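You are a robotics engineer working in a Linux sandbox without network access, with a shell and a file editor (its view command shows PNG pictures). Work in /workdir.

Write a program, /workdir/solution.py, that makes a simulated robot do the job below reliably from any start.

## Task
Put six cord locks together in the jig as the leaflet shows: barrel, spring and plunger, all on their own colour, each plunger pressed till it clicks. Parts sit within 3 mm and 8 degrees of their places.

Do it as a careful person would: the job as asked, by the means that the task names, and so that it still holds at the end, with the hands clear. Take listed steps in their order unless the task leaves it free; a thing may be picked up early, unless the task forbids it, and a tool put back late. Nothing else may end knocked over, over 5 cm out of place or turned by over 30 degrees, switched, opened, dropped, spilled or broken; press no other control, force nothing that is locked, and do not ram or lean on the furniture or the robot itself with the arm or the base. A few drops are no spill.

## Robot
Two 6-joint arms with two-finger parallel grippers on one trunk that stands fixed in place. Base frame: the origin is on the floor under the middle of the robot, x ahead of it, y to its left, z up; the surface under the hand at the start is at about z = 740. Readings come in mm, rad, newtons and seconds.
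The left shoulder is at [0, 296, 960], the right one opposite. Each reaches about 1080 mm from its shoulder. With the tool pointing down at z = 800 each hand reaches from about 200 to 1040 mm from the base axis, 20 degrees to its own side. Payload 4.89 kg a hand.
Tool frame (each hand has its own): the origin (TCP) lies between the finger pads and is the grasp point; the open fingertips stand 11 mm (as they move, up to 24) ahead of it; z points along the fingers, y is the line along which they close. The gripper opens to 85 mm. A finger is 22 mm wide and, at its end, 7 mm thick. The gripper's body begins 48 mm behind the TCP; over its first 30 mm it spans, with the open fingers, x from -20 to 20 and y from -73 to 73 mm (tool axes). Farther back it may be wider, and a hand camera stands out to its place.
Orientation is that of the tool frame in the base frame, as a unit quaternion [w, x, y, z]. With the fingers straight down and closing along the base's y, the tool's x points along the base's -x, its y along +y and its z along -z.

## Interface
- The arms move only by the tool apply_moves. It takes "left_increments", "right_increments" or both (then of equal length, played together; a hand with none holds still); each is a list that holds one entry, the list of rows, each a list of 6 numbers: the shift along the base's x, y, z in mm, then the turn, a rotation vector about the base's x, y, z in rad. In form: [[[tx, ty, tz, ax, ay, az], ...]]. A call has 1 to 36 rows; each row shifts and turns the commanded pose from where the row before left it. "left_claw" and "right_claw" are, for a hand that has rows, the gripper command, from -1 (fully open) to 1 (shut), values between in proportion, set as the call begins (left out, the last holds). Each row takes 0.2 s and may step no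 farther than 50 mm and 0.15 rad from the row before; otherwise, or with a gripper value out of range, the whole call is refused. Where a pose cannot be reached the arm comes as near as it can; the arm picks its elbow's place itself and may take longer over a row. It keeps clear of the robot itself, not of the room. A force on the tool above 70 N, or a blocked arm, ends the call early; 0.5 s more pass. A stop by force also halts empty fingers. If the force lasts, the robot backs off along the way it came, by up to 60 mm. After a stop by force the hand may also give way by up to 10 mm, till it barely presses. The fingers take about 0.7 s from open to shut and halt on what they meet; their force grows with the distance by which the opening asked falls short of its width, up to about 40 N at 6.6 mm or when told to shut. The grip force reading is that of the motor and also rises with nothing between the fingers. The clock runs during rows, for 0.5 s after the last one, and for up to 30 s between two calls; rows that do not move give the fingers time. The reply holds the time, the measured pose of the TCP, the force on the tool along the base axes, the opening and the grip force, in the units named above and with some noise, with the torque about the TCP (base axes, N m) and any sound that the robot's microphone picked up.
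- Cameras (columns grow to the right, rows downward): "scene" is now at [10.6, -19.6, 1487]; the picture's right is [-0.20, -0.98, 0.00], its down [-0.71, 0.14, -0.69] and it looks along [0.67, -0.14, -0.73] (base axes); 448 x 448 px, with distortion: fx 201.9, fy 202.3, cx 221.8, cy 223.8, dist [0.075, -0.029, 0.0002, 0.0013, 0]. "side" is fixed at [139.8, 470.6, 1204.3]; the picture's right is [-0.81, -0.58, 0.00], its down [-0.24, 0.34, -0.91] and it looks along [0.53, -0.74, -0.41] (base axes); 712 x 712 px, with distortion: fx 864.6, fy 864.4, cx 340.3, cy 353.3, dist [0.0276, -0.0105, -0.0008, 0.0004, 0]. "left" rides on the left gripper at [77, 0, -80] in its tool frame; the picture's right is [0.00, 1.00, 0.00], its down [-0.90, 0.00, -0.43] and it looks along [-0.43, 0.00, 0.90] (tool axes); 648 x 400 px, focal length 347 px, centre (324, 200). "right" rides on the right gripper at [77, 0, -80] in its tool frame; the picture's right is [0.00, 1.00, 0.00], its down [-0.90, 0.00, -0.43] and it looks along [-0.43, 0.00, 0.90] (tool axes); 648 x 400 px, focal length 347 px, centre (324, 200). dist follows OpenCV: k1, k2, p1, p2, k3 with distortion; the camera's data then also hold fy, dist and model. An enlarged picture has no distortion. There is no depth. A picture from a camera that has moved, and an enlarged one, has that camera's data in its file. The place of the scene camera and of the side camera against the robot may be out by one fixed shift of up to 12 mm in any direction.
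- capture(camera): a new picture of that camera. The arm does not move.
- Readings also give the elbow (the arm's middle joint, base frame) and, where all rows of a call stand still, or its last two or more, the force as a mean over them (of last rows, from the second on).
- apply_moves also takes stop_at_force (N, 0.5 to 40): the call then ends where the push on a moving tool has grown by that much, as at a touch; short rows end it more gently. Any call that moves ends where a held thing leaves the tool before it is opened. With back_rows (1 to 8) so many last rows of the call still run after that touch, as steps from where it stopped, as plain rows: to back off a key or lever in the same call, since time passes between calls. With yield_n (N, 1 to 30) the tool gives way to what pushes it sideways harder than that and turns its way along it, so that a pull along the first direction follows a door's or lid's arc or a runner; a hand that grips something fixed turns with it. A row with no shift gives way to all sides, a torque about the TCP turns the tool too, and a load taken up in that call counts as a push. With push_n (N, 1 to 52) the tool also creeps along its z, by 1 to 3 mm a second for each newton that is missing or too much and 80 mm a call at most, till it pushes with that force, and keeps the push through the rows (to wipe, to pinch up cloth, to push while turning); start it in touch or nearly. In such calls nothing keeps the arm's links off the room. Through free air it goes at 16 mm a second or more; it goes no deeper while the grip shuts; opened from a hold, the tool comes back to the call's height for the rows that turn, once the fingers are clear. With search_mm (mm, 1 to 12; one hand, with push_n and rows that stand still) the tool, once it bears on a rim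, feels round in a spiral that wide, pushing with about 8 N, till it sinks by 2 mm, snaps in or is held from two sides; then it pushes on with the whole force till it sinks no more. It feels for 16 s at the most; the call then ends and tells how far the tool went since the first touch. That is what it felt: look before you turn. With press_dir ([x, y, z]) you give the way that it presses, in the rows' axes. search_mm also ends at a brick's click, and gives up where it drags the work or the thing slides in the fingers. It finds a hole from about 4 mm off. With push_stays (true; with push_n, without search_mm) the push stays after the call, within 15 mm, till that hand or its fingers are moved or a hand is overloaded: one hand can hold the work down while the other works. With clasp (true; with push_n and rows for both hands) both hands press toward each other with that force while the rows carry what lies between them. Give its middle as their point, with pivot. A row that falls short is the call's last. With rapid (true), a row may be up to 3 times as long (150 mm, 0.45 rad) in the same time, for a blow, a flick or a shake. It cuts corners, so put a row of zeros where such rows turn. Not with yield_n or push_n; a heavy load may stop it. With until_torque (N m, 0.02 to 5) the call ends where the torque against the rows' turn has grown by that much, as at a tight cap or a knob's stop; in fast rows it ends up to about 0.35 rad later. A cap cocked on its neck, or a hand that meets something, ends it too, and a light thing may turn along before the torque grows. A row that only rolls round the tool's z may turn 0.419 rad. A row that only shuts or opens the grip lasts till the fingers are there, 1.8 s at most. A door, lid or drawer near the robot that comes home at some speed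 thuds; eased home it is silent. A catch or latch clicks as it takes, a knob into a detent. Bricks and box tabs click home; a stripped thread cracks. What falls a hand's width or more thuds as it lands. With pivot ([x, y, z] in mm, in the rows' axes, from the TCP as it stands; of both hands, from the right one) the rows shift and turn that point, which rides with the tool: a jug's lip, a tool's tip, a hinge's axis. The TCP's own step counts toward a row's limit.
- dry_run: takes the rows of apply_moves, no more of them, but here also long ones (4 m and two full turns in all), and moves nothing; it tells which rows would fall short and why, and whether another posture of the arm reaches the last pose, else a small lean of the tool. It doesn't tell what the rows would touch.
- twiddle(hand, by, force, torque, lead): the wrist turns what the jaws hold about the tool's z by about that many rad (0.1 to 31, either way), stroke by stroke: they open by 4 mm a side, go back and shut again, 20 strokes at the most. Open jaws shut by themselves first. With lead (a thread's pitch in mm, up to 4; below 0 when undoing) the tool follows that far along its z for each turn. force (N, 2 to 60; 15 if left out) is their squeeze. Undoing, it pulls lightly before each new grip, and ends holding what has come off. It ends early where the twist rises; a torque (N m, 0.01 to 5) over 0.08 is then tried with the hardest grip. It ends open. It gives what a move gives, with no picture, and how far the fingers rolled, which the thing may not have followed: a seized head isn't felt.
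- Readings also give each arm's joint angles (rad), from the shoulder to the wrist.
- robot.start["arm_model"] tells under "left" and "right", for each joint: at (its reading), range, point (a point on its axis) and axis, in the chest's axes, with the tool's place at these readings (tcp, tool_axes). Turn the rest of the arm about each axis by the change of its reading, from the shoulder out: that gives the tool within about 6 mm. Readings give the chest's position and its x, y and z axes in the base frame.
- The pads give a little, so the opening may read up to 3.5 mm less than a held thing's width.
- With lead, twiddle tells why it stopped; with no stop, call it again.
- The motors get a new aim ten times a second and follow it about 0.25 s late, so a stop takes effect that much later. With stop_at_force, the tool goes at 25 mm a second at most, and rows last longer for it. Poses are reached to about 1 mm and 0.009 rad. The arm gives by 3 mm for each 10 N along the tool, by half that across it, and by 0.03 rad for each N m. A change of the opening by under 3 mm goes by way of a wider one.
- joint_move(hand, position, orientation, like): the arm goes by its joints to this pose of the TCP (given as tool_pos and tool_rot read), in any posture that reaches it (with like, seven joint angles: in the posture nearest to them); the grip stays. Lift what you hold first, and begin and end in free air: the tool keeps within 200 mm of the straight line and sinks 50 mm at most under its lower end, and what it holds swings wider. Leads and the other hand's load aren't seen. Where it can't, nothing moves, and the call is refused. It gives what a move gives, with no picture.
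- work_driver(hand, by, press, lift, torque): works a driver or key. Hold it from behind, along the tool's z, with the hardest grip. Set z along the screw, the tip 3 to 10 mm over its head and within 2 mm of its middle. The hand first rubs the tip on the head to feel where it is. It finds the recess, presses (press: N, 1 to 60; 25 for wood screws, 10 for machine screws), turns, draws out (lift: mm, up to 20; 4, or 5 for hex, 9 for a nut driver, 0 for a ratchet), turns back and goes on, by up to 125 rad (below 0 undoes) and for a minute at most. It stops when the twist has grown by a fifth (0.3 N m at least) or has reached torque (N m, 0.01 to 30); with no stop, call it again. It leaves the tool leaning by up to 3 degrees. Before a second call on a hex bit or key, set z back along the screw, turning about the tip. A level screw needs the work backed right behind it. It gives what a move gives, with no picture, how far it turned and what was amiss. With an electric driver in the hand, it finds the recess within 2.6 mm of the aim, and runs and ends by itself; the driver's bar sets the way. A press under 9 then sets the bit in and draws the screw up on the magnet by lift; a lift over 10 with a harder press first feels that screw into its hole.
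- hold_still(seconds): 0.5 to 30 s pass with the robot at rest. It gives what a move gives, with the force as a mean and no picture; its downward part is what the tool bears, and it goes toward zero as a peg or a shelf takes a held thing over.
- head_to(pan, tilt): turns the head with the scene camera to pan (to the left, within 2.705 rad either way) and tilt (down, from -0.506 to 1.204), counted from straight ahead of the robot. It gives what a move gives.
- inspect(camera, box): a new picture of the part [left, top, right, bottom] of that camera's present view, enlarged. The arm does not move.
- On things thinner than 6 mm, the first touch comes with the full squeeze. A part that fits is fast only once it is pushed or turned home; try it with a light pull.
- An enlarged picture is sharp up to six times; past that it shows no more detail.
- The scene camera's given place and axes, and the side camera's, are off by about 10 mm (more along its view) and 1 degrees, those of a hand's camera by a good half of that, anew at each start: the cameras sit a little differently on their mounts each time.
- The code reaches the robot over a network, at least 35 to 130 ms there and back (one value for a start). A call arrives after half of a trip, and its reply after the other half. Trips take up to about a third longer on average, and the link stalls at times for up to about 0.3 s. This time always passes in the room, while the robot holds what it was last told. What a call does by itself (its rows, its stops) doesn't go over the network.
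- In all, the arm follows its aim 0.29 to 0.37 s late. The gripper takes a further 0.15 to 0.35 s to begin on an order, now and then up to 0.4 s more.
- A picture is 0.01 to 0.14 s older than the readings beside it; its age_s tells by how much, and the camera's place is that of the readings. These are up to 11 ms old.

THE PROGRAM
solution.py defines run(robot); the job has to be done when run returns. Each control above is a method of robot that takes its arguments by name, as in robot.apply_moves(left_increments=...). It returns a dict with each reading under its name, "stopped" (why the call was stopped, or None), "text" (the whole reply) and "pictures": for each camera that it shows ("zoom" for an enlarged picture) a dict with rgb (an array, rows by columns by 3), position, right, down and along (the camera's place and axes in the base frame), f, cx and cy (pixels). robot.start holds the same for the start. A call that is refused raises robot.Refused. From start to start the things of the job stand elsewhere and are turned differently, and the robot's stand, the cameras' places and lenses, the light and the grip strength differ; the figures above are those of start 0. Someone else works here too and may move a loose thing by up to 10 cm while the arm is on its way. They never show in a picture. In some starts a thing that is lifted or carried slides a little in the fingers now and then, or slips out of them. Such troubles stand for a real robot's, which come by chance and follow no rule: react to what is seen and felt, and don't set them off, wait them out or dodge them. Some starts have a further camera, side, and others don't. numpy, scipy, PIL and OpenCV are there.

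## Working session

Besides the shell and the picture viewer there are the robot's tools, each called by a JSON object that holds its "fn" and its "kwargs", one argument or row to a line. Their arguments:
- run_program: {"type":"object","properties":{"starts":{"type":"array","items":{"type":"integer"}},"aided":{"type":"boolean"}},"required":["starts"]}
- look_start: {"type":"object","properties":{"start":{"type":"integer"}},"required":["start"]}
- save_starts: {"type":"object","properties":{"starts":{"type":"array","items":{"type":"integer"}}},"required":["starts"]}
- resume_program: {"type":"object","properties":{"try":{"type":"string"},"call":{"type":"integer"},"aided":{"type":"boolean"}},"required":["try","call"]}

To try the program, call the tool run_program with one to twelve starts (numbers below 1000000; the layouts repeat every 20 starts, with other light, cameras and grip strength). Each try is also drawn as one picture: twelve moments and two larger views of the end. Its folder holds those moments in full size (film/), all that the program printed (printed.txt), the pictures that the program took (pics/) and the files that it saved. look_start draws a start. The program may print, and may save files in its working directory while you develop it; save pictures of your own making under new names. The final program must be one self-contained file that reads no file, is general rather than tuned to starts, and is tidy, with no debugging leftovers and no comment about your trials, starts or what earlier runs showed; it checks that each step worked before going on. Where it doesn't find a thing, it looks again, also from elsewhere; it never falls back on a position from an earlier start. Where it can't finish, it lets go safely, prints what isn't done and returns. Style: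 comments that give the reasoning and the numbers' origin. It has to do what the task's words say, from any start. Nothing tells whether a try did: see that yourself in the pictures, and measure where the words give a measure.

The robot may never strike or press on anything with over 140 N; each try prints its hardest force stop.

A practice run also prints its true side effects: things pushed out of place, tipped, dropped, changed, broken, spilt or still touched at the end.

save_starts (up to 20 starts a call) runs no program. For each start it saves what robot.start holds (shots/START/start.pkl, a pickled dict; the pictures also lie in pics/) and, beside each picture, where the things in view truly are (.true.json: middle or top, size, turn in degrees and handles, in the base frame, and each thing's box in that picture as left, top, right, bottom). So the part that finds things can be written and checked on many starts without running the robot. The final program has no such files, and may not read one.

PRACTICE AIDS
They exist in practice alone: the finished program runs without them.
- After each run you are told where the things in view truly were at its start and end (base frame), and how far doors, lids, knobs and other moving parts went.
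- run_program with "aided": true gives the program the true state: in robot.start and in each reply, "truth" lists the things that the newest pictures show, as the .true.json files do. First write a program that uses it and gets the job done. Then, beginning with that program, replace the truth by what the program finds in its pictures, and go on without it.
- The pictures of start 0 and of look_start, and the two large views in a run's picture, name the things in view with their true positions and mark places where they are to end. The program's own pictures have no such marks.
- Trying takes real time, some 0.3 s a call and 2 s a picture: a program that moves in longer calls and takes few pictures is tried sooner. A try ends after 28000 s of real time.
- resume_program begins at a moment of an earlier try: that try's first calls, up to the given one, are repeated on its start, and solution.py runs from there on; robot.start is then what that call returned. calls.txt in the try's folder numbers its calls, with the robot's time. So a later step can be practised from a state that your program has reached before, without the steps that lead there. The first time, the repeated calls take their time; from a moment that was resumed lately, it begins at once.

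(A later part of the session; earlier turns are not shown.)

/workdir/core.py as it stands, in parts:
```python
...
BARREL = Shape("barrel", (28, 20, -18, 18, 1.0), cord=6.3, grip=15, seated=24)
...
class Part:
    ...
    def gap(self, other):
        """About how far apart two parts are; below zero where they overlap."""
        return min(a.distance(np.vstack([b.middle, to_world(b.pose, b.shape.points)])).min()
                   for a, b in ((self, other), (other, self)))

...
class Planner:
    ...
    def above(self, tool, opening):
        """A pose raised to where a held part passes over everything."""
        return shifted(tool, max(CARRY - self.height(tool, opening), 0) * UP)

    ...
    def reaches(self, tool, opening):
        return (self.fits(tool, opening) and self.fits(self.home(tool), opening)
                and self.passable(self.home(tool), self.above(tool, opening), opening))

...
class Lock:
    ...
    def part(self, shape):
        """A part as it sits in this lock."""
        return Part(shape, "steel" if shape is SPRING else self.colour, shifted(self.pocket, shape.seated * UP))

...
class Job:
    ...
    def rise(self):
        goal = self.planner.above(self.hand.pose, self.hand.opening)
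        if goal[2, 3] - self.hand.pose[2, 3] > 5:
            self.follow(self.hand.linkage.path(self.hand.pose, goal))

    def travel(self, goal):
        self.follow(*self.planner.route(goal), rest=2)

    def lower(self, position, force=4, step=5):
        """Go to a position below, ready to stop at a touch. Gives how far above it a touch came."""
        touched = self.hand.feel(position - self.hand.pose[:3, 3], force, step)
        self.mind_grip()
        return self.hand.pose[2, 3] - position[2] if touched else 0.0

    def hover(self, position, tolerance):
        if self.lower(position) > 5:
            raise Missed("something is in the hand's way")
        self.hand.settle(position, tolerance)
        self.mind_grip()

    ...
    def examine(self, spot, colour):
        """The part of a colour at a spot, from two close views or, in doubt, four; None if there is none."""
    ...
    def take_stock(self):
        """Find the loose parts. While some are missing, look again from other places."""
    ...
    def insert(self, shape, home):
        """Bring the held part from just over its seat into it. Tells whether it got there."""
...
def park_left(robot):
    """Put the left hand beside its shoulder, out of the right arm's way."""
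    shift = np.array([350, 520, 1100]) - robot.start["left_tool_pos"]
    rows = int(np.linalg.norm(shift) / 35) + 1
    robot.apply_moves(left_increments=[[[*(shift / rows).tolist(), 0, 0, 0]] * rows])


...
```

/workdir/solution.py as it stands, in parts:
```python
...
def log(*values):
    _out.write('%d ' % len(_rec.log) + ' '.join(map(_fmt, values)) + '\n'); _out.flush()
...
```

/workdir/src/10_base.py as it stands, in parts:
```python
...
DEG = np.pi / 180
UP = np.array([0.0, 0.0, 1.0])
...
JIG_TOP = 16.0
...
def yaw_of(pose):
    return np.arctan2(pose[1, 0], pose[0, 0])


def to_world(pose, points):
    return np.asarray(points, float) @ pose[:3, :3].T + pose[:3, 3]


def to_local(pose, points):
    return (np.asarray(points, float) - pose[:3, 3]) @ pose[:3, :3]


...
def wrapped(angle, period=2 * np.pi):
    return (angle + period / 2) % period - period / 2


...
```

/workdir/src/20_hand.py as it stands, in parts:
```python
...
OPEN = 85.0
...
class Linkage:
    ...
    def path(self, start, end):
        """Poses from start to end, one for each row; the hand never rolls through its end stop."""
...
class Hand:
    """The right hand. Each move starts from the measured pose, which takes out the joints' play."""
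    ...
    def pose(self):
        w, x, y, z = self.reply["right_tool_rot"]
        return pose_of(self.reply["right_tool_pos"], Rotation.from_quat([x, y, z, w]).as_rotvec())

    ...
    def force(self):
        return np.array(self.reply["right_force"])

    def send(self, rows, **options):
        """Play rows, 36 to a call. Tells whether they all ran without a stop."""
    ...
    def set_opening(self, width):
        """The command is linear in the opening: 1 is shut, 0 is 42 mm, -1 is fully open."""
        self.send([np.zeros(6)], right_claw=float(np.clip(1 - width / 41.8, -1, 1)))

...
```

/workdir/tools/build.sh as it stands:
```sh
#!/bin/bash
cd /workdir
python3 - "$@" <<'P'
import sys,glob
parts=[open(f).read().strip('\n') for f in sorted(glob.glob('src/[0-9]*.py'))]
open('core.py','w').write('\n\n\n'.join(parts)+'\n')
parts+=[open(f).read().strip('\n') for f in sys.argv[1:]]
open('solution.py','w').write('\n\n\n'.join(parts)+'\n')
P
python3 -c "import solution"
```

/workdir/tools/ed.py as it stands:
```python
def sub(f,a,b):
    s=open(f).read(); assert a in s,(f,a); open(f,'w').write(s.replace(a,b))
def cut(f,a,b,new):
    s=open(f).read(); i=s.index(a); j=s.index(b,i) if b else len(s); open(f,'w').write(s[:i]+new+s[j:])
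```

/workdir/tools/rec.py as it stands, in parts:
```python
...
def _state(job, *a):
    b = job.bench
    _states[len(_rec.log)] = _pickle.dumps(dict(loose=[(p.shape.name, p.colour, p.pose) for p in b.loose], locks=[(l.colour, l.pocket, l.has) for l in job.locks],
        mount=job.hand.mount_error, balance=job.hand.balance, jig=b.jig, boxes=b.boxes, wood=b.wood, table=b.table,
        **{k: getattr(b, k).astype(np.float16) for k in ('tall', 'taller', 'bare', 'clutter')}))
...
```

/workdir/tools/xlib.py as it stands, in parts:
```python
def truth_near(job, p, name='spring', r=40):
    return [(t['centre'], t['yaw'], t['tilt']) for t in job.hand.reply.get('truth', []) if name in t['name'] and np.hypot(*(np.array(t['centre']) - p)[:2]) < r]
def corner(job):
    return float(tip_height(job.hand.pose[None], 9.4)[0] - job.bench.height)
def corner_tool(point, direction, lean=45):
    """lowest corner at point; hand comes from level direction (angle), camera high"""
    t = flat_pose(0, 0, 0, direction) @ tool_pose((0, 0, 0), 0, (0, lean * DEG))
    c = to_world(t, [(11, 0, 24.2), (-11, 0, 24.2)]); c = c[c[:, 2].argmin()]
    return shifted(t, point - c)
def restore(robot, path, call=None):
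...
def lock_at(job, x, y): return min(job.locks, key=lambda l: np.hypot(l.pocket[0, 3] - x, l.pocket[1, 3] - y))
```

```bash
cd /workdir; cp -r src tmp/src_v4; tools/build.sh; cp solution.py tmp/solution_v4.py
for s in 43 45 46 48 51; do grep -B3 -A3 "not in the fingers" runs/022_start$s/dev.txt | cut -c1-150; echo; done; grep -h "examine.*None" runs/022_*/dev.txt | awk '{print $3}' | sort | uniq -c; grep -h "4 views" runs/022_*/dev.txt | awk '{print $NF}' | sort -n | tr '\n' ' '; echo; grep -h "examine" runs/022_*/dev.txt | grep -v None | awk '{print $NF}' | sort -n | head -20 | tr '\n' ' '; echo; grep -h "confirm" runs/022_*/dev.txt | grep -v None | awk '{print $NF}' | sort -n | head -20 | tr '\n' ' '
```

```text
161   into nothing 0.00
161 pick black barrel [444.4 -45.7 757.9] t0 y90.0 lean [0.0 -0.0] hold [0.0 0.0 27.2] 20 34 to black barrel [670.9 -231.9 763.9] t0 y90.0
164   confirm black barrel [444.4 -45.7 757.9] t0 y90.0 -> [0.4 0.4 0.0] 1.00
168 PRINT Looking again, as the black barrel is not in the fingers.
172   confirm black barrel [618.9 -231.9 763.9] t0 y90.0 -> [0.2 -0.3 0.0] 1.02
172   into nothing 0.00
201 examine black [428.9 -133.9 753.9] -> black barrel [427.6 -130.1 757.9] t0 y89.0 1.02

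143 stock [] 18 boxes 3
143 pick black barrel [706.1 -86.9 757.9] t0 y14.5 lean [0.0 -0.0] hold [0.0 0.0 27.2] 20 34 to black barrel [618.9 -231.8 763.9] t0 y90.0
146   confirm black barrel [706.1 -86.9 757.9] t0 y14.5 -> [-0.4 0.2 0.0] 0.94
150 PRINT Looking again, as the black barrel is not in the fingers.
181 examine black [750.8 -59.7 753.9] -> black barrel [752.8 -59.5 757.9] t0 y14.5 0.97
181 stock [] 18 boxes 3
181 pick black barrel [752.8 -59.5 757.9] t0 y14.5 lean [0.0 -0.0] hold [0.0 0.0 27.2] 20 34 to black barrel [618.9 -231.8 763.9] t0 y90.0

171 stock [] 18 boxes 3
171 pick black barrel [676.1 -107.8 762.1] t0 y149.5 lean [0.0 -0.0] hold [0.0 0.0 27.2] 20 34 to black barrel [718.7 -332.0 764.2] t0 y89.9
174   confirm black barrel [676.1 -107.8 762.1] t0 y149.5 -> [-0.3 0.6 0.0] 0.96
177 PRINT Looking again, as the black barrel is not in the fingers.
208 examine black [733.1 -84.0 754.2] -> black barrel [729.3 -83.0 761.9] t0 y147.5 0.92
208 stock [] 18 boxes 3
208 pick black barrel [729.3 -83.0 761.9] t0 y147.5 lean [0.0 -0.0] hold [0.0 0.0 27.2] 20 34 to black barrel [718.7 -332.0 764.2] t0 y89.9

168   into nothing 0.00
168 pick black barrel [456.8 -7.5 758.1] t0 y128.0 lean [0.0 -0.0] hold [0.0 0.0 27.2] 20 34 to black barrel [670.9 -232.1 764.1] t0 y90.0
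171   confirm black barrel [456.8 -7.5 758.1] t0 y128.0 -> [0.0 0.6 0.0] 0.99
176 PRINT Looking again, as the black barrel is not in the fingers.
180   confirm black barrel [618.9 -232.2 764.1] t0 y90.0 -> [0.1 -0.3 0.0] 1.04
180   into nothing 0.00
209 examine black [410.8 -64.3 754.1] -> black barrel [411.8 -58.9 758.1] t0 y125.0 1.07

437   into spring 0.00
437 pick black plunger [415.3 -466.1 758.6] t0 y24.5 lean [0.0 -0.0] hold [0.0 0.0 28.2] 17 31 to black plunger [419.1 -282.1 783.3] t0 y90.0
440   confirm black plunger [415.3 -466.1 758.6] t0 y24.5 -> [1.3 0.2 0.0] 0.92
444 PRINT Looking again, as the black plunger is not in the fingers.
448   confirm black barrel [419.1 -282.1 764.3] t0 y90.0 -> [-0.1 -0.1 0.0] 1.00
448   into spring 0.00
450   confirm black barrel [471.1 -282.1 764.3] t0 y90.0 -> [-0.1 -0.1 0.0] 1.00

     28 black
     12 red
     30 steel
0.31 0.36 0.38 0.38 0.39 0.40 0.47 0.48 0.48 0.51 0.52 0.52 0.52 0.52 0.53 0.57 0.79 
0.82 0.82 0.83 0.83 0.84 0.84 0.84 0.84 0.85 0.85 0.85 0.86 0.86 0.86 0.87 0.87 0.87 0.87 0.87 0.87 
0.72 0.72 0.73 0.73 0.73 0.74 0.74 0.74 0.74 0.75 0.75 0.76 0.76 0.76 0.76 0.76 0.76 0.76 0.76 0.76 
```

View /workdir/runs/022_start57/film.png

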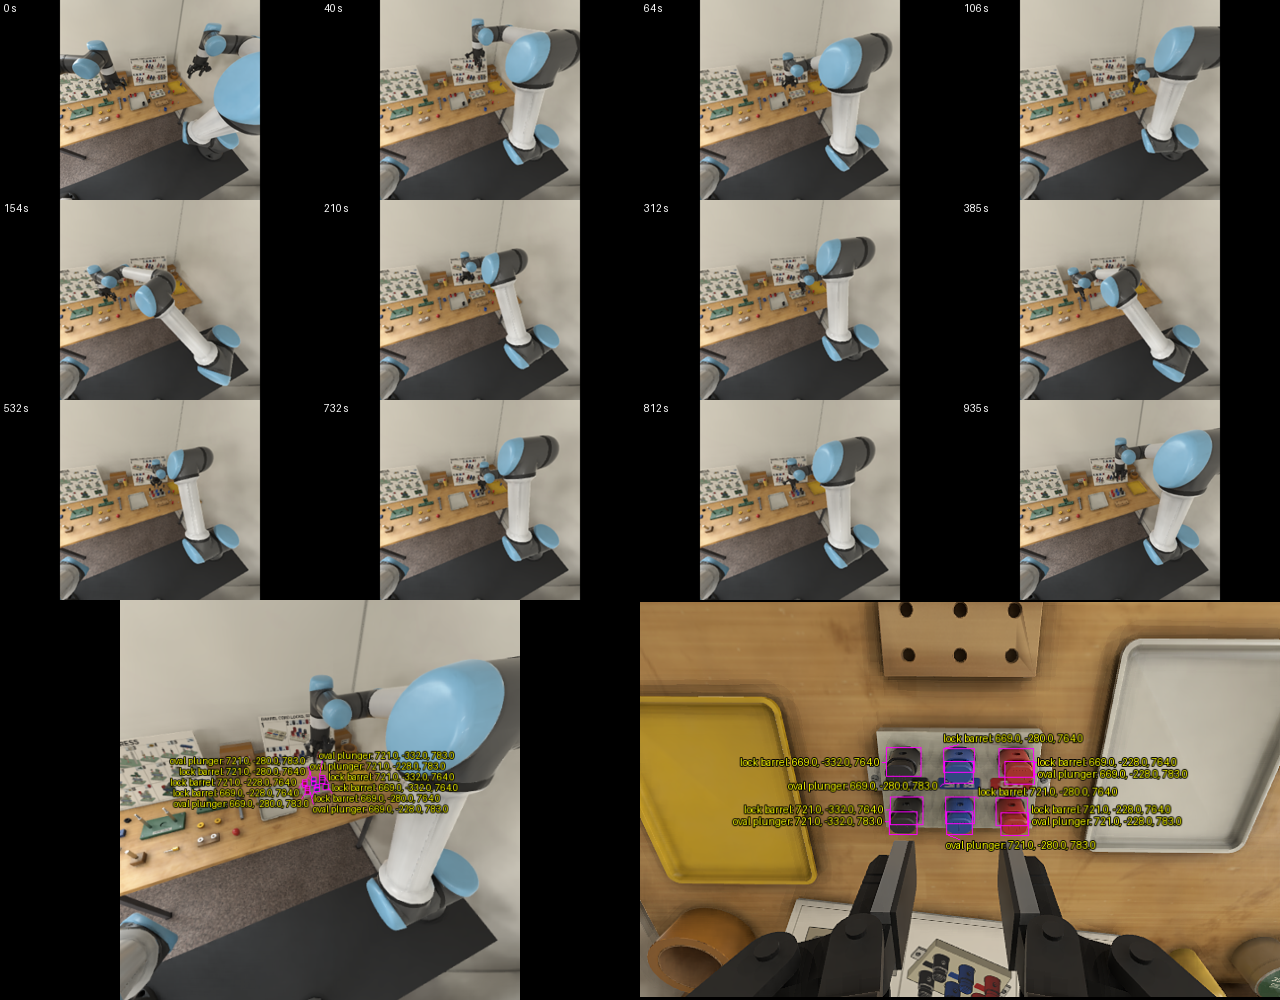

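```bash
cd /workdir; cat tools/xlib.py tmp/x2.py; ls runs/014_start9
```

```text
def truth_near(job, p, name='spring', r=40):
    return [(t['centre'], t['yaw'], t['tilt']) for t in job.hand.reply.get('truth', []) if name in t['name'] and np.hypot(*(np.array(t['centre']) - p)[:2]) < r]
def corner(job):
    return float(tip_height(job.hand.pose[None], 9.4)[0] - job.bench.height)
def corner_tool(point, direction, lean=45):
    """lowest corner at point; hand comes from level direction (angle), camera high"""
    t = flat_pose(0, 0, 0, direction) @ tool_pose((0, 0, 0), 0, (0, lean * DEG))
    c = to_world(t, [(11, 0, 24.2), (-11, 0, 24.2)]); c = c[c[:, 2].argmin()]
    return shifted(t, point - c)
def restore(robot, path, call=None):
    S = _pickle.load(open(path + '/states.pkl', 'rb')); L = _pickle.load(open(path + '/log.pkl', 'rb'))
    s = _pickle.loads(S[max(k for k in S if call is None or k <= call)])
    now = robot.start; robot.start = L[0][2]; hand = Hand(robot); robot.start = now
    hand.mount_error = s['mount']; hand.balance = s['balance']; hand.send([np.zeros(6)])
    b = Bench.__new__(Bench); b.jig = s['jig']; b.height = b.jig[2, 3]; b.boxes = s['boxes']; b.wood = s['wood']; b.table = s['table']
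    for n in ('tall', 'taller', 'bare', 'clutter'): setattr(b, n, s[n].astype(float))
    sh = {x.name: x for x in STEPS}; b.loose = [Part(sh[n], col, p) for n, col, p in s['loose']]
    caps = [i for i, x in enumerate(L) if x[0] == 'capture'][1:3]; b.overviews = []
    for i in caps:
        class R:
            start = L[0][2]
            def capture(s, **k): return {'pictures': {k: dict(p, rgb=cv2.imdecode(p['rgb'], 1)) for k, p in L[i][2]['pictures'].items()}}
        h = Hand(R()); h.reply = L[i - 1][2]; h.mount_error = hand.mount_error; h.balance = hand.balance; b.overviews.append(h.picture())
    job = Job.__new__(Job); job.hand = hand; job.bench = b; job.held = None; job.gripped = 0; job.locks = [Lock(*l) for l in s['locks']]; job.record(job.locks[0], job.locks[0].has)
    job.planner = Planner(hand, b)
    return job
def scoop(job, lock, direction, opening=14, force=8, shift=(0, 0, 0)):
    hand = job.hand; c = to_world(lock.pocket, np.add((0, 0, JIG_TOP + 4), shift))
    tool = next((t for t in (corner_tool(c, direction + d) for d in (0, np.pi)) if job.planner.reaches(t, opening)), None)
    if tool is None: print('unreachable'); return False
    hand.set_opening(opening)
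    job.travel(job.planner.above(tool, opening)); job.hover(tool[:3, 3], 0.45)
    log('cam z', (tool @ CAMERA)[2, 3] - job.bench.height, 'err', hand.pose[:3, 3] - tool[:3, 3], 'open', hand.opening, truth_near(job, c))
    job.lower(tool[:3, 3] - 16 * UP, force, 1)
    print('down', corner(job), hand.pose[:2, 3] - tool[:2, 3], hand.force, truth_near(job, c))
    hand.set_opening(0); hand.send([np.zeros(6)])
    print('shut', corner(job), hand.opening, hand.force, truth_near(job, c))
    hand.picture(c, 50)
    hand.send([[0, 0, 2, 0, 0, 0]] * 8)
    print('up', corner(job), hand.opening, hand.force, truth_near(job, c))
    return hand.opening > 4
def dive(job, lock, psi, opening, push=4, shift=(0, 0, 0), lean=45):
    hand = job.hand; c = to_world(lock.pocket, np.add((0, 0, JIG_TOP + 3), shift)); direction = yaw_of(lock.pocket) + psi * DEG
    tools = [t for t in (corner_tool(c, direction + d, lean) for d in (0, np.pi)) if job.planner.reaches(t, opening)]
    if not tools: print('unreachable', psi); return c
    tool = max(tools, key=lambda t: t[:3, 0] @ hand.pose[:3, 0])
    hand.set_opening(opening - 0.3)
    if np.linalg.norm(hand.pose[:3, 3] - tool[:3, 3]) > 30 or hand.pose[:3, 0] @ tool[:3, 0] < 0.9:
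        job.rise(); job.travel(job.planner.above(tool, opening)); job.hover(tool[:3, 3], 0.45)
    else:
        hand.send([[0, 0, 8, 0, 0, 0]]); hand.move(tool); hand.settle(tool[:3, 3], 0.45)
    job.lower(tool[:3, 3] - 16 * UP, 8, 1); a = corner(job)
    hand.send([[0, 0, -push / 4, 0, 0, 0]] * 4 + [[0] * 6] * 2)
    print('dive', psi, opening, 'corner', a, corner(job), 'xy', hand.pose[:2, 3] - tool[:2, 3], 'F', hand.force, 'w', hand.opening, truth_near(job, c, r=15))
    return c
def bite(job, c, width=0):
    hand = job.hand
    hand.set_opening(width); hand.send([np.zeros(6)])
    print(' shut', corner(job), hand.opening, hand.force, truth_near(job, c, r=15))
    hand.send([[0, 0, 2, 0, 0, 0]] * 10)
    print(' up', corner(job), hand.opening, hand.force, truth_near(job, c, r=15))
    return hand.opening > max(width + 1.5, 4)
def lock_at(job, x, y): return min(job.locks, key=lambda l: np.hypot(l.pocket[0, 3] - x, l.pocket[1, 3] - y))
def _run(robot):
    job = restore(robot, '/workdir/runs/014_start9'); hand = job.hand
    lock = lock_at(job, 771, -178)
    for psi, opening in ((35, 10.3), (45, 11.5), (45, 12.5), (60, 12.5), (70, 14)):
        dive(job, lock, psi, opening); hand.send([[0, 0, 6, 0, 0, 0]] * 2)
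    for xy, tries in (((719, -230), (46, 55, 70)), ((771, -230), (45, 55, 70))):
        lock = lock_at(job, *xy)
        for psi in tries:
            c = dive(job, lock, psi, 10.3 if psi < 60 else 13)
            if bite(job, c):
                job.lower(hand.pose[:3, 3] - 14 * UP); hand.set_opening(13); hand.send([[0, 0, 6, 0, 0, 0]] * 2)
calls.txt
dev.txt
film.png
log.pkl
printed.txt
solution.py
states.pkl
```

```bash
cd /workdir; sed -i "s/    b.overviews = \[\]\$/&/; s/    job = Job.__new__(Job); job.hand = hand;/    b.usual = dict.fromkeys(COLOURS + ('steel',), np.zeros(b.table.shape))\n&/" tools/xlib.py; cat > tmp/x4.py <<'E'
def tr(job, c):
    T = truth_near(job, c, r=16)
    return '%.1f/%.1f/%s' % (corner(job), job.hand.opening, '%d,t%d' % (T[0][0][2] - 740, T[0][2]) if T else '-')
def trial(job, lock, psi, opening, push, width, lean=45):
    hand = job.hand; c = to_world(lock.pocket, (0, 0, JIG_TOP + 3)); direction = yaw_of(lock.pocket) + psi * DEG
    tools = [t for t in (corner_tool(c, direction + d, lean) for d in (0, np.pi)) if job.planner.reaches(t, opening)]
    tool = max(tools, key=lambda t: t[:3, 0] @ hand.pose[:3, 0])
    hand.set_opening(opening - 0.3)
    job.rise(); job.travel(job.planner.above(tool, opening)); job.hover(tool[:3, 3], 0.45)
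    T0 = truth_near(job, c, r=16)
    job.lower(tool[:3, 3] - 16 * UP, 8, 1); out = [tr(job, c)]
    hand.send([[0, 0, -push / 4, 0, 0, 0]] * 4 + [[0] * 6] * 2); out += [tr(job, c), 'F%.0f' % hand.force[2]]
    hand.set_opening(width); hand.send([np.zeros(6)] * 2); out += ['shut', tr(job, c), 'G%.0f' % hand.reply['right_grasp_force']]
    for _ in range(10):
        hand.send([[0, 0, 0.9, 0, 0, 0]] * 2); out.append(tr(job, c))
        if corner(job) > 19: break
    log('TRIAL', psi, opening, push, width, T0, ' '.join(out))
    if hand.opening > max(width + 1, 4) and truth_near(job, c, r=16)[0][0][2] > 755:
        job.lower(hand.pose[:3, 3] - 14 * UP); hand.set_opening(12.6); hand.send([[0, 0, 6, 0, 0, 0]] * 2)
def _run(robot):
    job = restore(robot, '/workdir/runs/014_start9'); hand = job.hand
    for xy in ((719, -230), (771, -230)):
        lock = lock_at(job, *xy); job.bench.loose = [p for p in job.bench.loose if p.gap(lock.part(BARREL)) > 0]
        job.rise(); hand.set_opening(OPEN); p = job.examine(to_world(lock.pocket, 14 * UP), 'steel')
        if p: log('axis', wrapped(np.arctan2(p.pose[1, 2], p.pose[0, 2]) - yaw_of(lock.pocket), np.pi) / DEG, to_local(lock.pocket, p.middle))
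        for v in ((46, 11.5, 4, 8.2), (46, 10.5, 7, 7), (46, 10.5, 4, 0), (58, 11.5, 7, 8.2), (58, 11.5, 7, 0)):
            trial(job, lock, *v)
E
tools/build.sh tools/rec.py tools/xlib.py tmp/x4.py
```

```text
(no output)
```

{"fn": "resume_program", "kwargs": {
  "try": "014_start9",
  "call": 151,
  "aided": true
}}

```text
refused: try: one of 022_start40, 022_start50, 022_start45, 022_start57, 022_start44, 022_start42, 022_start41, 022_start43, 022_start51, 022_start52, 022_start46, 022_start48
```

```bash
cd /workdir; python3 - <<'E'
import sys; sys.path.insert(0,'tools')
from ed import *
sub('tmp/x4.py',"    job = restore(robot, '/workdir/runs/014_start9'); hand = job.hand\n","    park_left(robot); job = Job(Hand(robot)); hand = job.hand; job.take_stock(); _state(job); log('STATE')\n")
E
tools/build.sh tools/rec.py tools/xlib.py tmp/x4.py
```

```text
(no output)
```

{"fn": "run_program", "kwargs": {
  "starts": [9],
  "aided": true
}}

```text
start 9: the program ran to its end; ended at 518 s after 344 calls; force stops 0; side effects: none; picture: runs/023_start9/film.png
truly, at the start (base frame, mm): lock barrel middle [538.0, -236.0, 758.0], turned 154.0 degrees; barrel spring middle [869.0, -61.0, 750.0], turned 65.0 degrees; lock barrel middle [776.0, -56.0, 758.0], turned 171.0 degrees; barrel spring middle [719.0, -231.0, 751.0], turned 46.0 degrees; lock barrel middle [580.0, 0.0, 758.0], turned -60.0 degrees; barrel spring middle [547.0, -62.0, 750.0], turned -37.0 degrees; lock barrel middle [873.0, -209.0, 758.0], turned 20.0 degrees; barrel spring middle [549.0, 47.0, 750.0], turned -71.0 degrees; lock barrel middle [646.0, -73.0, 758.0], turned -98.0 degrees; barrel spring middle [672.0, -172.0, 745.0], turned 103.0 degrees; lock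 barrel middle [789.0, 161.0, 758.0], turned 34.0 degrees; barrel spring middle [773.0, -231.0, 751.0], turned 25.0 degrees; oval plunger middle [679.0, -244.0, 754.0], turned 86.0 degrees; oval plunger middle [567.0, -399.0, 754.0], turned -29.0 degrees; oval plunger middle [842.0, -161.0, 754.0], turned 79.0 degrees; oval plunger middle [547.0, -444.0, 754.0], turned -82.0 degrees
truly, at the end (base frame, mm): lock barrel middle [538.0, -236.0, 758.0], turned 154.0 degrees; barrel spring middle [869.0, -61.0, 750.0], turned 65.0 degrees; lock barrel middle [776.0, -56.0, 758.0], turned 171.0 degrees; barrel spring middle [719.0, -233.0, 751.0], turned -130.0 degrees; lock barrel middle [580.0, 0.0, 758.0], turned -60.0 degrees; barrel spring middle [547.0, -62.0, 750.0], turned -37.0 degrees; lock barrel middle [873.0, -209.0, 758.0], turned 20.0 degrees; barrel spring middle [549.0, 47.0, 750.0], turned -71.0 degrees; lock barrel middle [646.0, -73.0, 758.0], turned -98.0 degrees; barrel spring middle [672.0, -172.0, 745.0], turned 103.0 degrees; lock barrel middle [789.0, 161.0, 758.0], turned 34.0 degrees; barrel spring middle [771.0, -231.0, 751.0], turned 46.0 degrees; oval plunger middle [679.0, -244.0, 754.0], turned 86.0 degrees; oval plunger middle [567.0, -399.0, 754.0], turned -29.0 degrees; oval plunger middle [842.0, -161.0, 754.0], turned 79.0 degrees; oval plunger middle [547.0, -444.0, 754.0], turned -82.0 degrees
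```

```bash
cd /workdir; grep -E "examine steel|4 views|STATE|stock|axis|TRIAL|Trace|Error" runs/023_start9/dev.txt | cut -c1-330; ls -la runs/023_start9
```

```text
110 examine steel [546.8 -62.1 753.7] -> steel spring [546.9 -62.4 749.7] t0 y153.0 1.13
114 examine steel [550.8 47.9 753.7] -> steel spring [549.0 47.7 749.7] t0 y105.0 1.21
118 examine steel [670.8 -172.1 753.7] -> steel spring [672.4 -171.7 744.5] t91 y-81.2 0.98
122 examine steel [868.8 -60.1 753.7] -> steel spring [869.2 -60.7 749.7] t0 y-111.0 1.17
126 examine steel [768.8 -226.1 753.7] -> steel spring [772.2 -231.3 750.8] t91 y-154.3 1.17
130 examine steel [716.8 -230.1 753.7] -> steel spring [718.6 -231.1 751.1] t90 y-134.0 1.16
130 stock [] 18 boxes 3
130 STATE
135 examine steel [718.8 -232.1 753.7] -> steel spring [718.8 -231.1 750.7] t90 y-134.0 1.14
135 axis 46.00 [1.0 -0.0 11.1]
150 TRIAL 46 11.50 4 8.20 [([719.0, -231.0, 751.0], 46.0, 90)] 11.2/10.5/11,t90 11.0/10.5/11,t90 F8 shut 10.4/9.2/11,t90 G11 10.5/9.2/11,t90 11.5/8.9/11,t90 13.7/8.9/13,t90 14.8/8.9/14,t90 16.8/8.9/16,t90 18.7/8.9/18,t90 20.5/8.9/20,t90
172 TRIAL 46 10.50 7 7 [([719.0, -230.0, 751.0], -149.0, 90)] 11.2/10.4/11,t90 10.8/11.4/11,t90 F16 shut 10.4/9.5/11,t90 G11 10.4/9.5/11,t90 10.4/9.1/11,t90 10.5/9.1/11,t90 10.6/9.1/11,t90 13.0/7.0/11,t90 14.1/6.1/11,t90 15.4/6.1/11,t90 17.3/6.1/11,t90 19.3/6.1/11,t90
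196 TRIAL 46 10.50 4 0 [([719.0, -230.0, 751.0], -141.0, 90)] 10.9/9.6/11,t90 10.8/10.1/11,t90 F11 shut 10.7/9.3/11,t90 G36 10.7/9.3/11,t90 14.4/0.0/11,t90 14.5/0.0/11,t90 15.1/0.0/11,t90 16.1/0.0/11,t90 18.1/0.0/11,t90 19.0/0.0/11,t90 20.8/0.0/11,t90
216 TRIAL 58 11.50 7 8.20 [([719.0, -231.0, 751.0], -133.0, 90)] 10.1/10.6/11,t90 9.6/10.8/11,t90 F15 shut 9.4/9.6/11,t90 G14 9.4/9.6/11,t90 9.5/9.6/11,t90 9.4/9.6/11,t90 9.7/9.6/11,t90 13.0/6.4/11,t90 13.2/6.0/11,t90 14.0/9.1/11,t90 16.1/9.1/11,t90 18.2/9.1/11,t90 20.2/9.1/11,t90
234 TRIAL 58 11.50 7 0 [([719.0, -232.0, 751.0], -130.0, 90)] 10.5/10.5/11,t90 9.7/10.5/11,t90 F18 shut 9.3/9.6/11,t90 G44 9.4/9.6/11,t90 9.3/9.6/11,t90 9.4/9.6/11,t90 10.3/9.1/11,t90 15.0/0.0/11,t90 15.4/0.0/11,t90 17.3/0.0/11,t90 19.4/0.0/11,t90
240 examine steel [770.8 -232.1 753.7] -> steel spring [772.3 -231.2 750.8] t91 y-154.0 1.27
240 axis 25.33 [0.9 -1.5 11.1]
258 TRIAL 46 11.50 4 8.20 [([773.0, -231.0, 751.0], 25.0, 90)] 11.3/11.6/11,t90 11.0/11.6/11,t90 F9 shut 10.8/9.2/11,t90 G7 10.8/9.2/11,t90 11.3/8.8/11,t90 12.9/7.5/11,t90 14.5/7.5/11,t90 15.5/7.5/11,t90 17.3/7.5/11,t90 19.2/7.5/11,t90
283 TRIAL 46 10.50 7 7 [([771.0, -233.0, 751.0], 43.0, 90)] 10.6/9.7/11,t90 10.4/10.1/11,t90 F14 shut 9.9/9.3/11,t90 G6 9.9/9.3/11,t90 9.9/9.3/11,t90 9.9/9.3/11,t90 10.0/9.3/11,t90 12.2/9.3/12,t91 14.0/9.3/14,t91 15.6/9.3/16,t91 18.7/9.3/19,t91 19.6/9.3/20,t91
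304 TRIAL 46 10.50 4 0 [([772.0, -232.0, 751.0], 37.0, 90)] 10.9/10.1/11,t90 10.7/10.3/11,t90 F8 shut 10.6/8.9/11,t90 G32 10.7/8.9/11,t90 10.9/8.8/11,t90 15.0/0.0/11,t90 15.3/0.0/11,t90 16.5/0.4/11,t90 17.4/0.4/11,t90 19.5/0.4/11,t90
324 TRIAL 58 11.50 7 8.20 [([771.0, -232.0, 751.0], 48.0, 90)] 10.8/11.4/11,t90 10.3/11.4/11,t90 F14 shut 9.5/9.7/11,t90 G4 9.5/9.7/11,t90 9.6/9.7/11,t90 9.6/9.7/11,t90 9.9/9.7/11,t90 12.1/9.0/12,t95 14.1/9.0/11,t90 15.8/9.0/11,t90 18.1/9.0/11,t90 19.2/9.0/11,t90
345 TRIAL 58 11.50 7 0 [([771.0, -233.0, 751.0], 49.0, 90)] 10.7/10.7/11,t90 10.3/10.7/11,t90 F11 shut 9.9/9.6/11,t90 G40 9.9/9.1/11,t90 9.9/9.1/11,t90 10.1/9.1/11,t90 10.1/9.1/11,t90 14.8/0.0/11,t90 15.2/0.0/11,t90 15.7/0.0/11,t90 16.5/0.0/11,t90 19.0/0.0/11,t90
total 26728
drwxr-xr-x  4 agent agent     4096 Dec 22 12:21 .
drwxr-xr-x 74 agent agent     4096 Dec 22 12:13 ..
-rw-r--r--  1 agent agent     7805 Jan  1  1970 calls.txt
-rw-r--r--  1 agent agent     5485 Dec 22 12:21 dev.txt
drwxr-xr-x  2 agent agent     4096 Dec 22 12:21 film
-rw-r--r--  1 agent agent  1085309 Jan  1  1970 film.png
-rw-r--r--  1 agent agent 24710975 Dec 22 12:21 log.pkl
drwxr-xr-x  2 agent agent     4096 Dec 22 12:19 pics
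-rw-r--r--  1 agent agent        0 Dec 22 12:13 printed.txt
-rw-r--r--  1 agent agent    88967 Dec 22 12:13 solution.py
-rw-r--r--  1 agent agent  1446596 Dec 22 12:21 states.pkl
```

```bash
cd /workdir && ls && ls src tools tmp runs && wc -l src/*.py
```

```text
core.py
pics
runs
shots
solution.py
src
start0
tmp
tools
runs:
002_start0
003_start0
004_start0
005_start0
006_start9
007_start29
007_start31
008_start20
008_start23
008_start25
008_start28
008_start30
008_start33
008_start34
008_start35
009_start23
010_start23
011_start0
012_start1
012_start13
012_start2
012_start3
012_start4
012_start6
013_start10
013_start11
013_start13
013_start2
013_start3
013_start8
014_start9
015_start9
016_start9
017_start12
017_start13
017_start14
017_start15
017_start16
017_start17
017_start18
017_start19
017_start3
017_start5
017_start7
017_start8
019_start100
019_start101
020_start102
020_start104
020_start106
020_start107
020_start112
020_start116
020_start117
020_start118
020_start119
020_start125
021_start15
021_start7
022_start40
022_start41
022_start42
022_start43
022_start44
022_start45
022_start46
022_start48
022_start50
022_start51
022_start52
022_start57
023_start9

src:
10_base.py
20_hand.py
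30_jig.py
40_parts.py
45_seeing.py
50_bench.py
60_plan.py
70_job.py

tmp:
a.png
b1.png
b1.py
b2.py
ba1.py
c1.py
c2.pkl
c2.py
c3.py
c4.py
c5.py
c6.py
c7.py
coil.py
coil2.py
collect.py
core_v3.py
d1.py
d13.py
e1.py
e2.py
e3.py
e4.py
e5.py
e6.py
e7.py
f1.py
f2.py
fit1.py
fit2.py
fit3.py
grab.py
handm.py
inh.py
jigs.pkl
l1.py
look.py
m.png
m0.npy
m0b.npy
m1.png
m2.png
o.png
o1.txt
o2.txt
p1.py
p1_0.pkl
p1_33.pkl
p1_65.pkl
p1_69.pkl
p1_a.pkl
p2.npy
p2.py
p3.py
p3_d.pkl
p3_s.pkl
p3_x.pkl
p4.py
p5.py
p6.py
p7.py
p8.py
p9.py
pl1.py
pl2.py
pl3.py
pl4.py
play.py
q1.py
q2.py
s1.py
sheet.png
slide.15.txt
slide.4.txt
slide.py
slide.txt
solution_v4.py
src_v1
src_v2
src_v3
src_v4
stats.py
sv1.py
sv2.py
t1.py
tr.py
v1.py
v2.py
v3.py
v4.py
v5.py
x1.py
x2.py
x3.py
x4.py

tools:
ba0.py
build.sh
checks.py
dataset.py
ed.py
lay.py
logs.py
mont.py
pics.py
probe_lib.py
rec.py
replay.py
state.py
vis.py
xlib.py
  125 src/10_base.py
  244 src/20_hand.py
  146 src/30_jig.py
   86 src/40_parts.py
  212 src/45_seeing.py
  142 src/50_bench.py
  219 src/60_plan.py
  392 src/70_job.py
 1566 total
```

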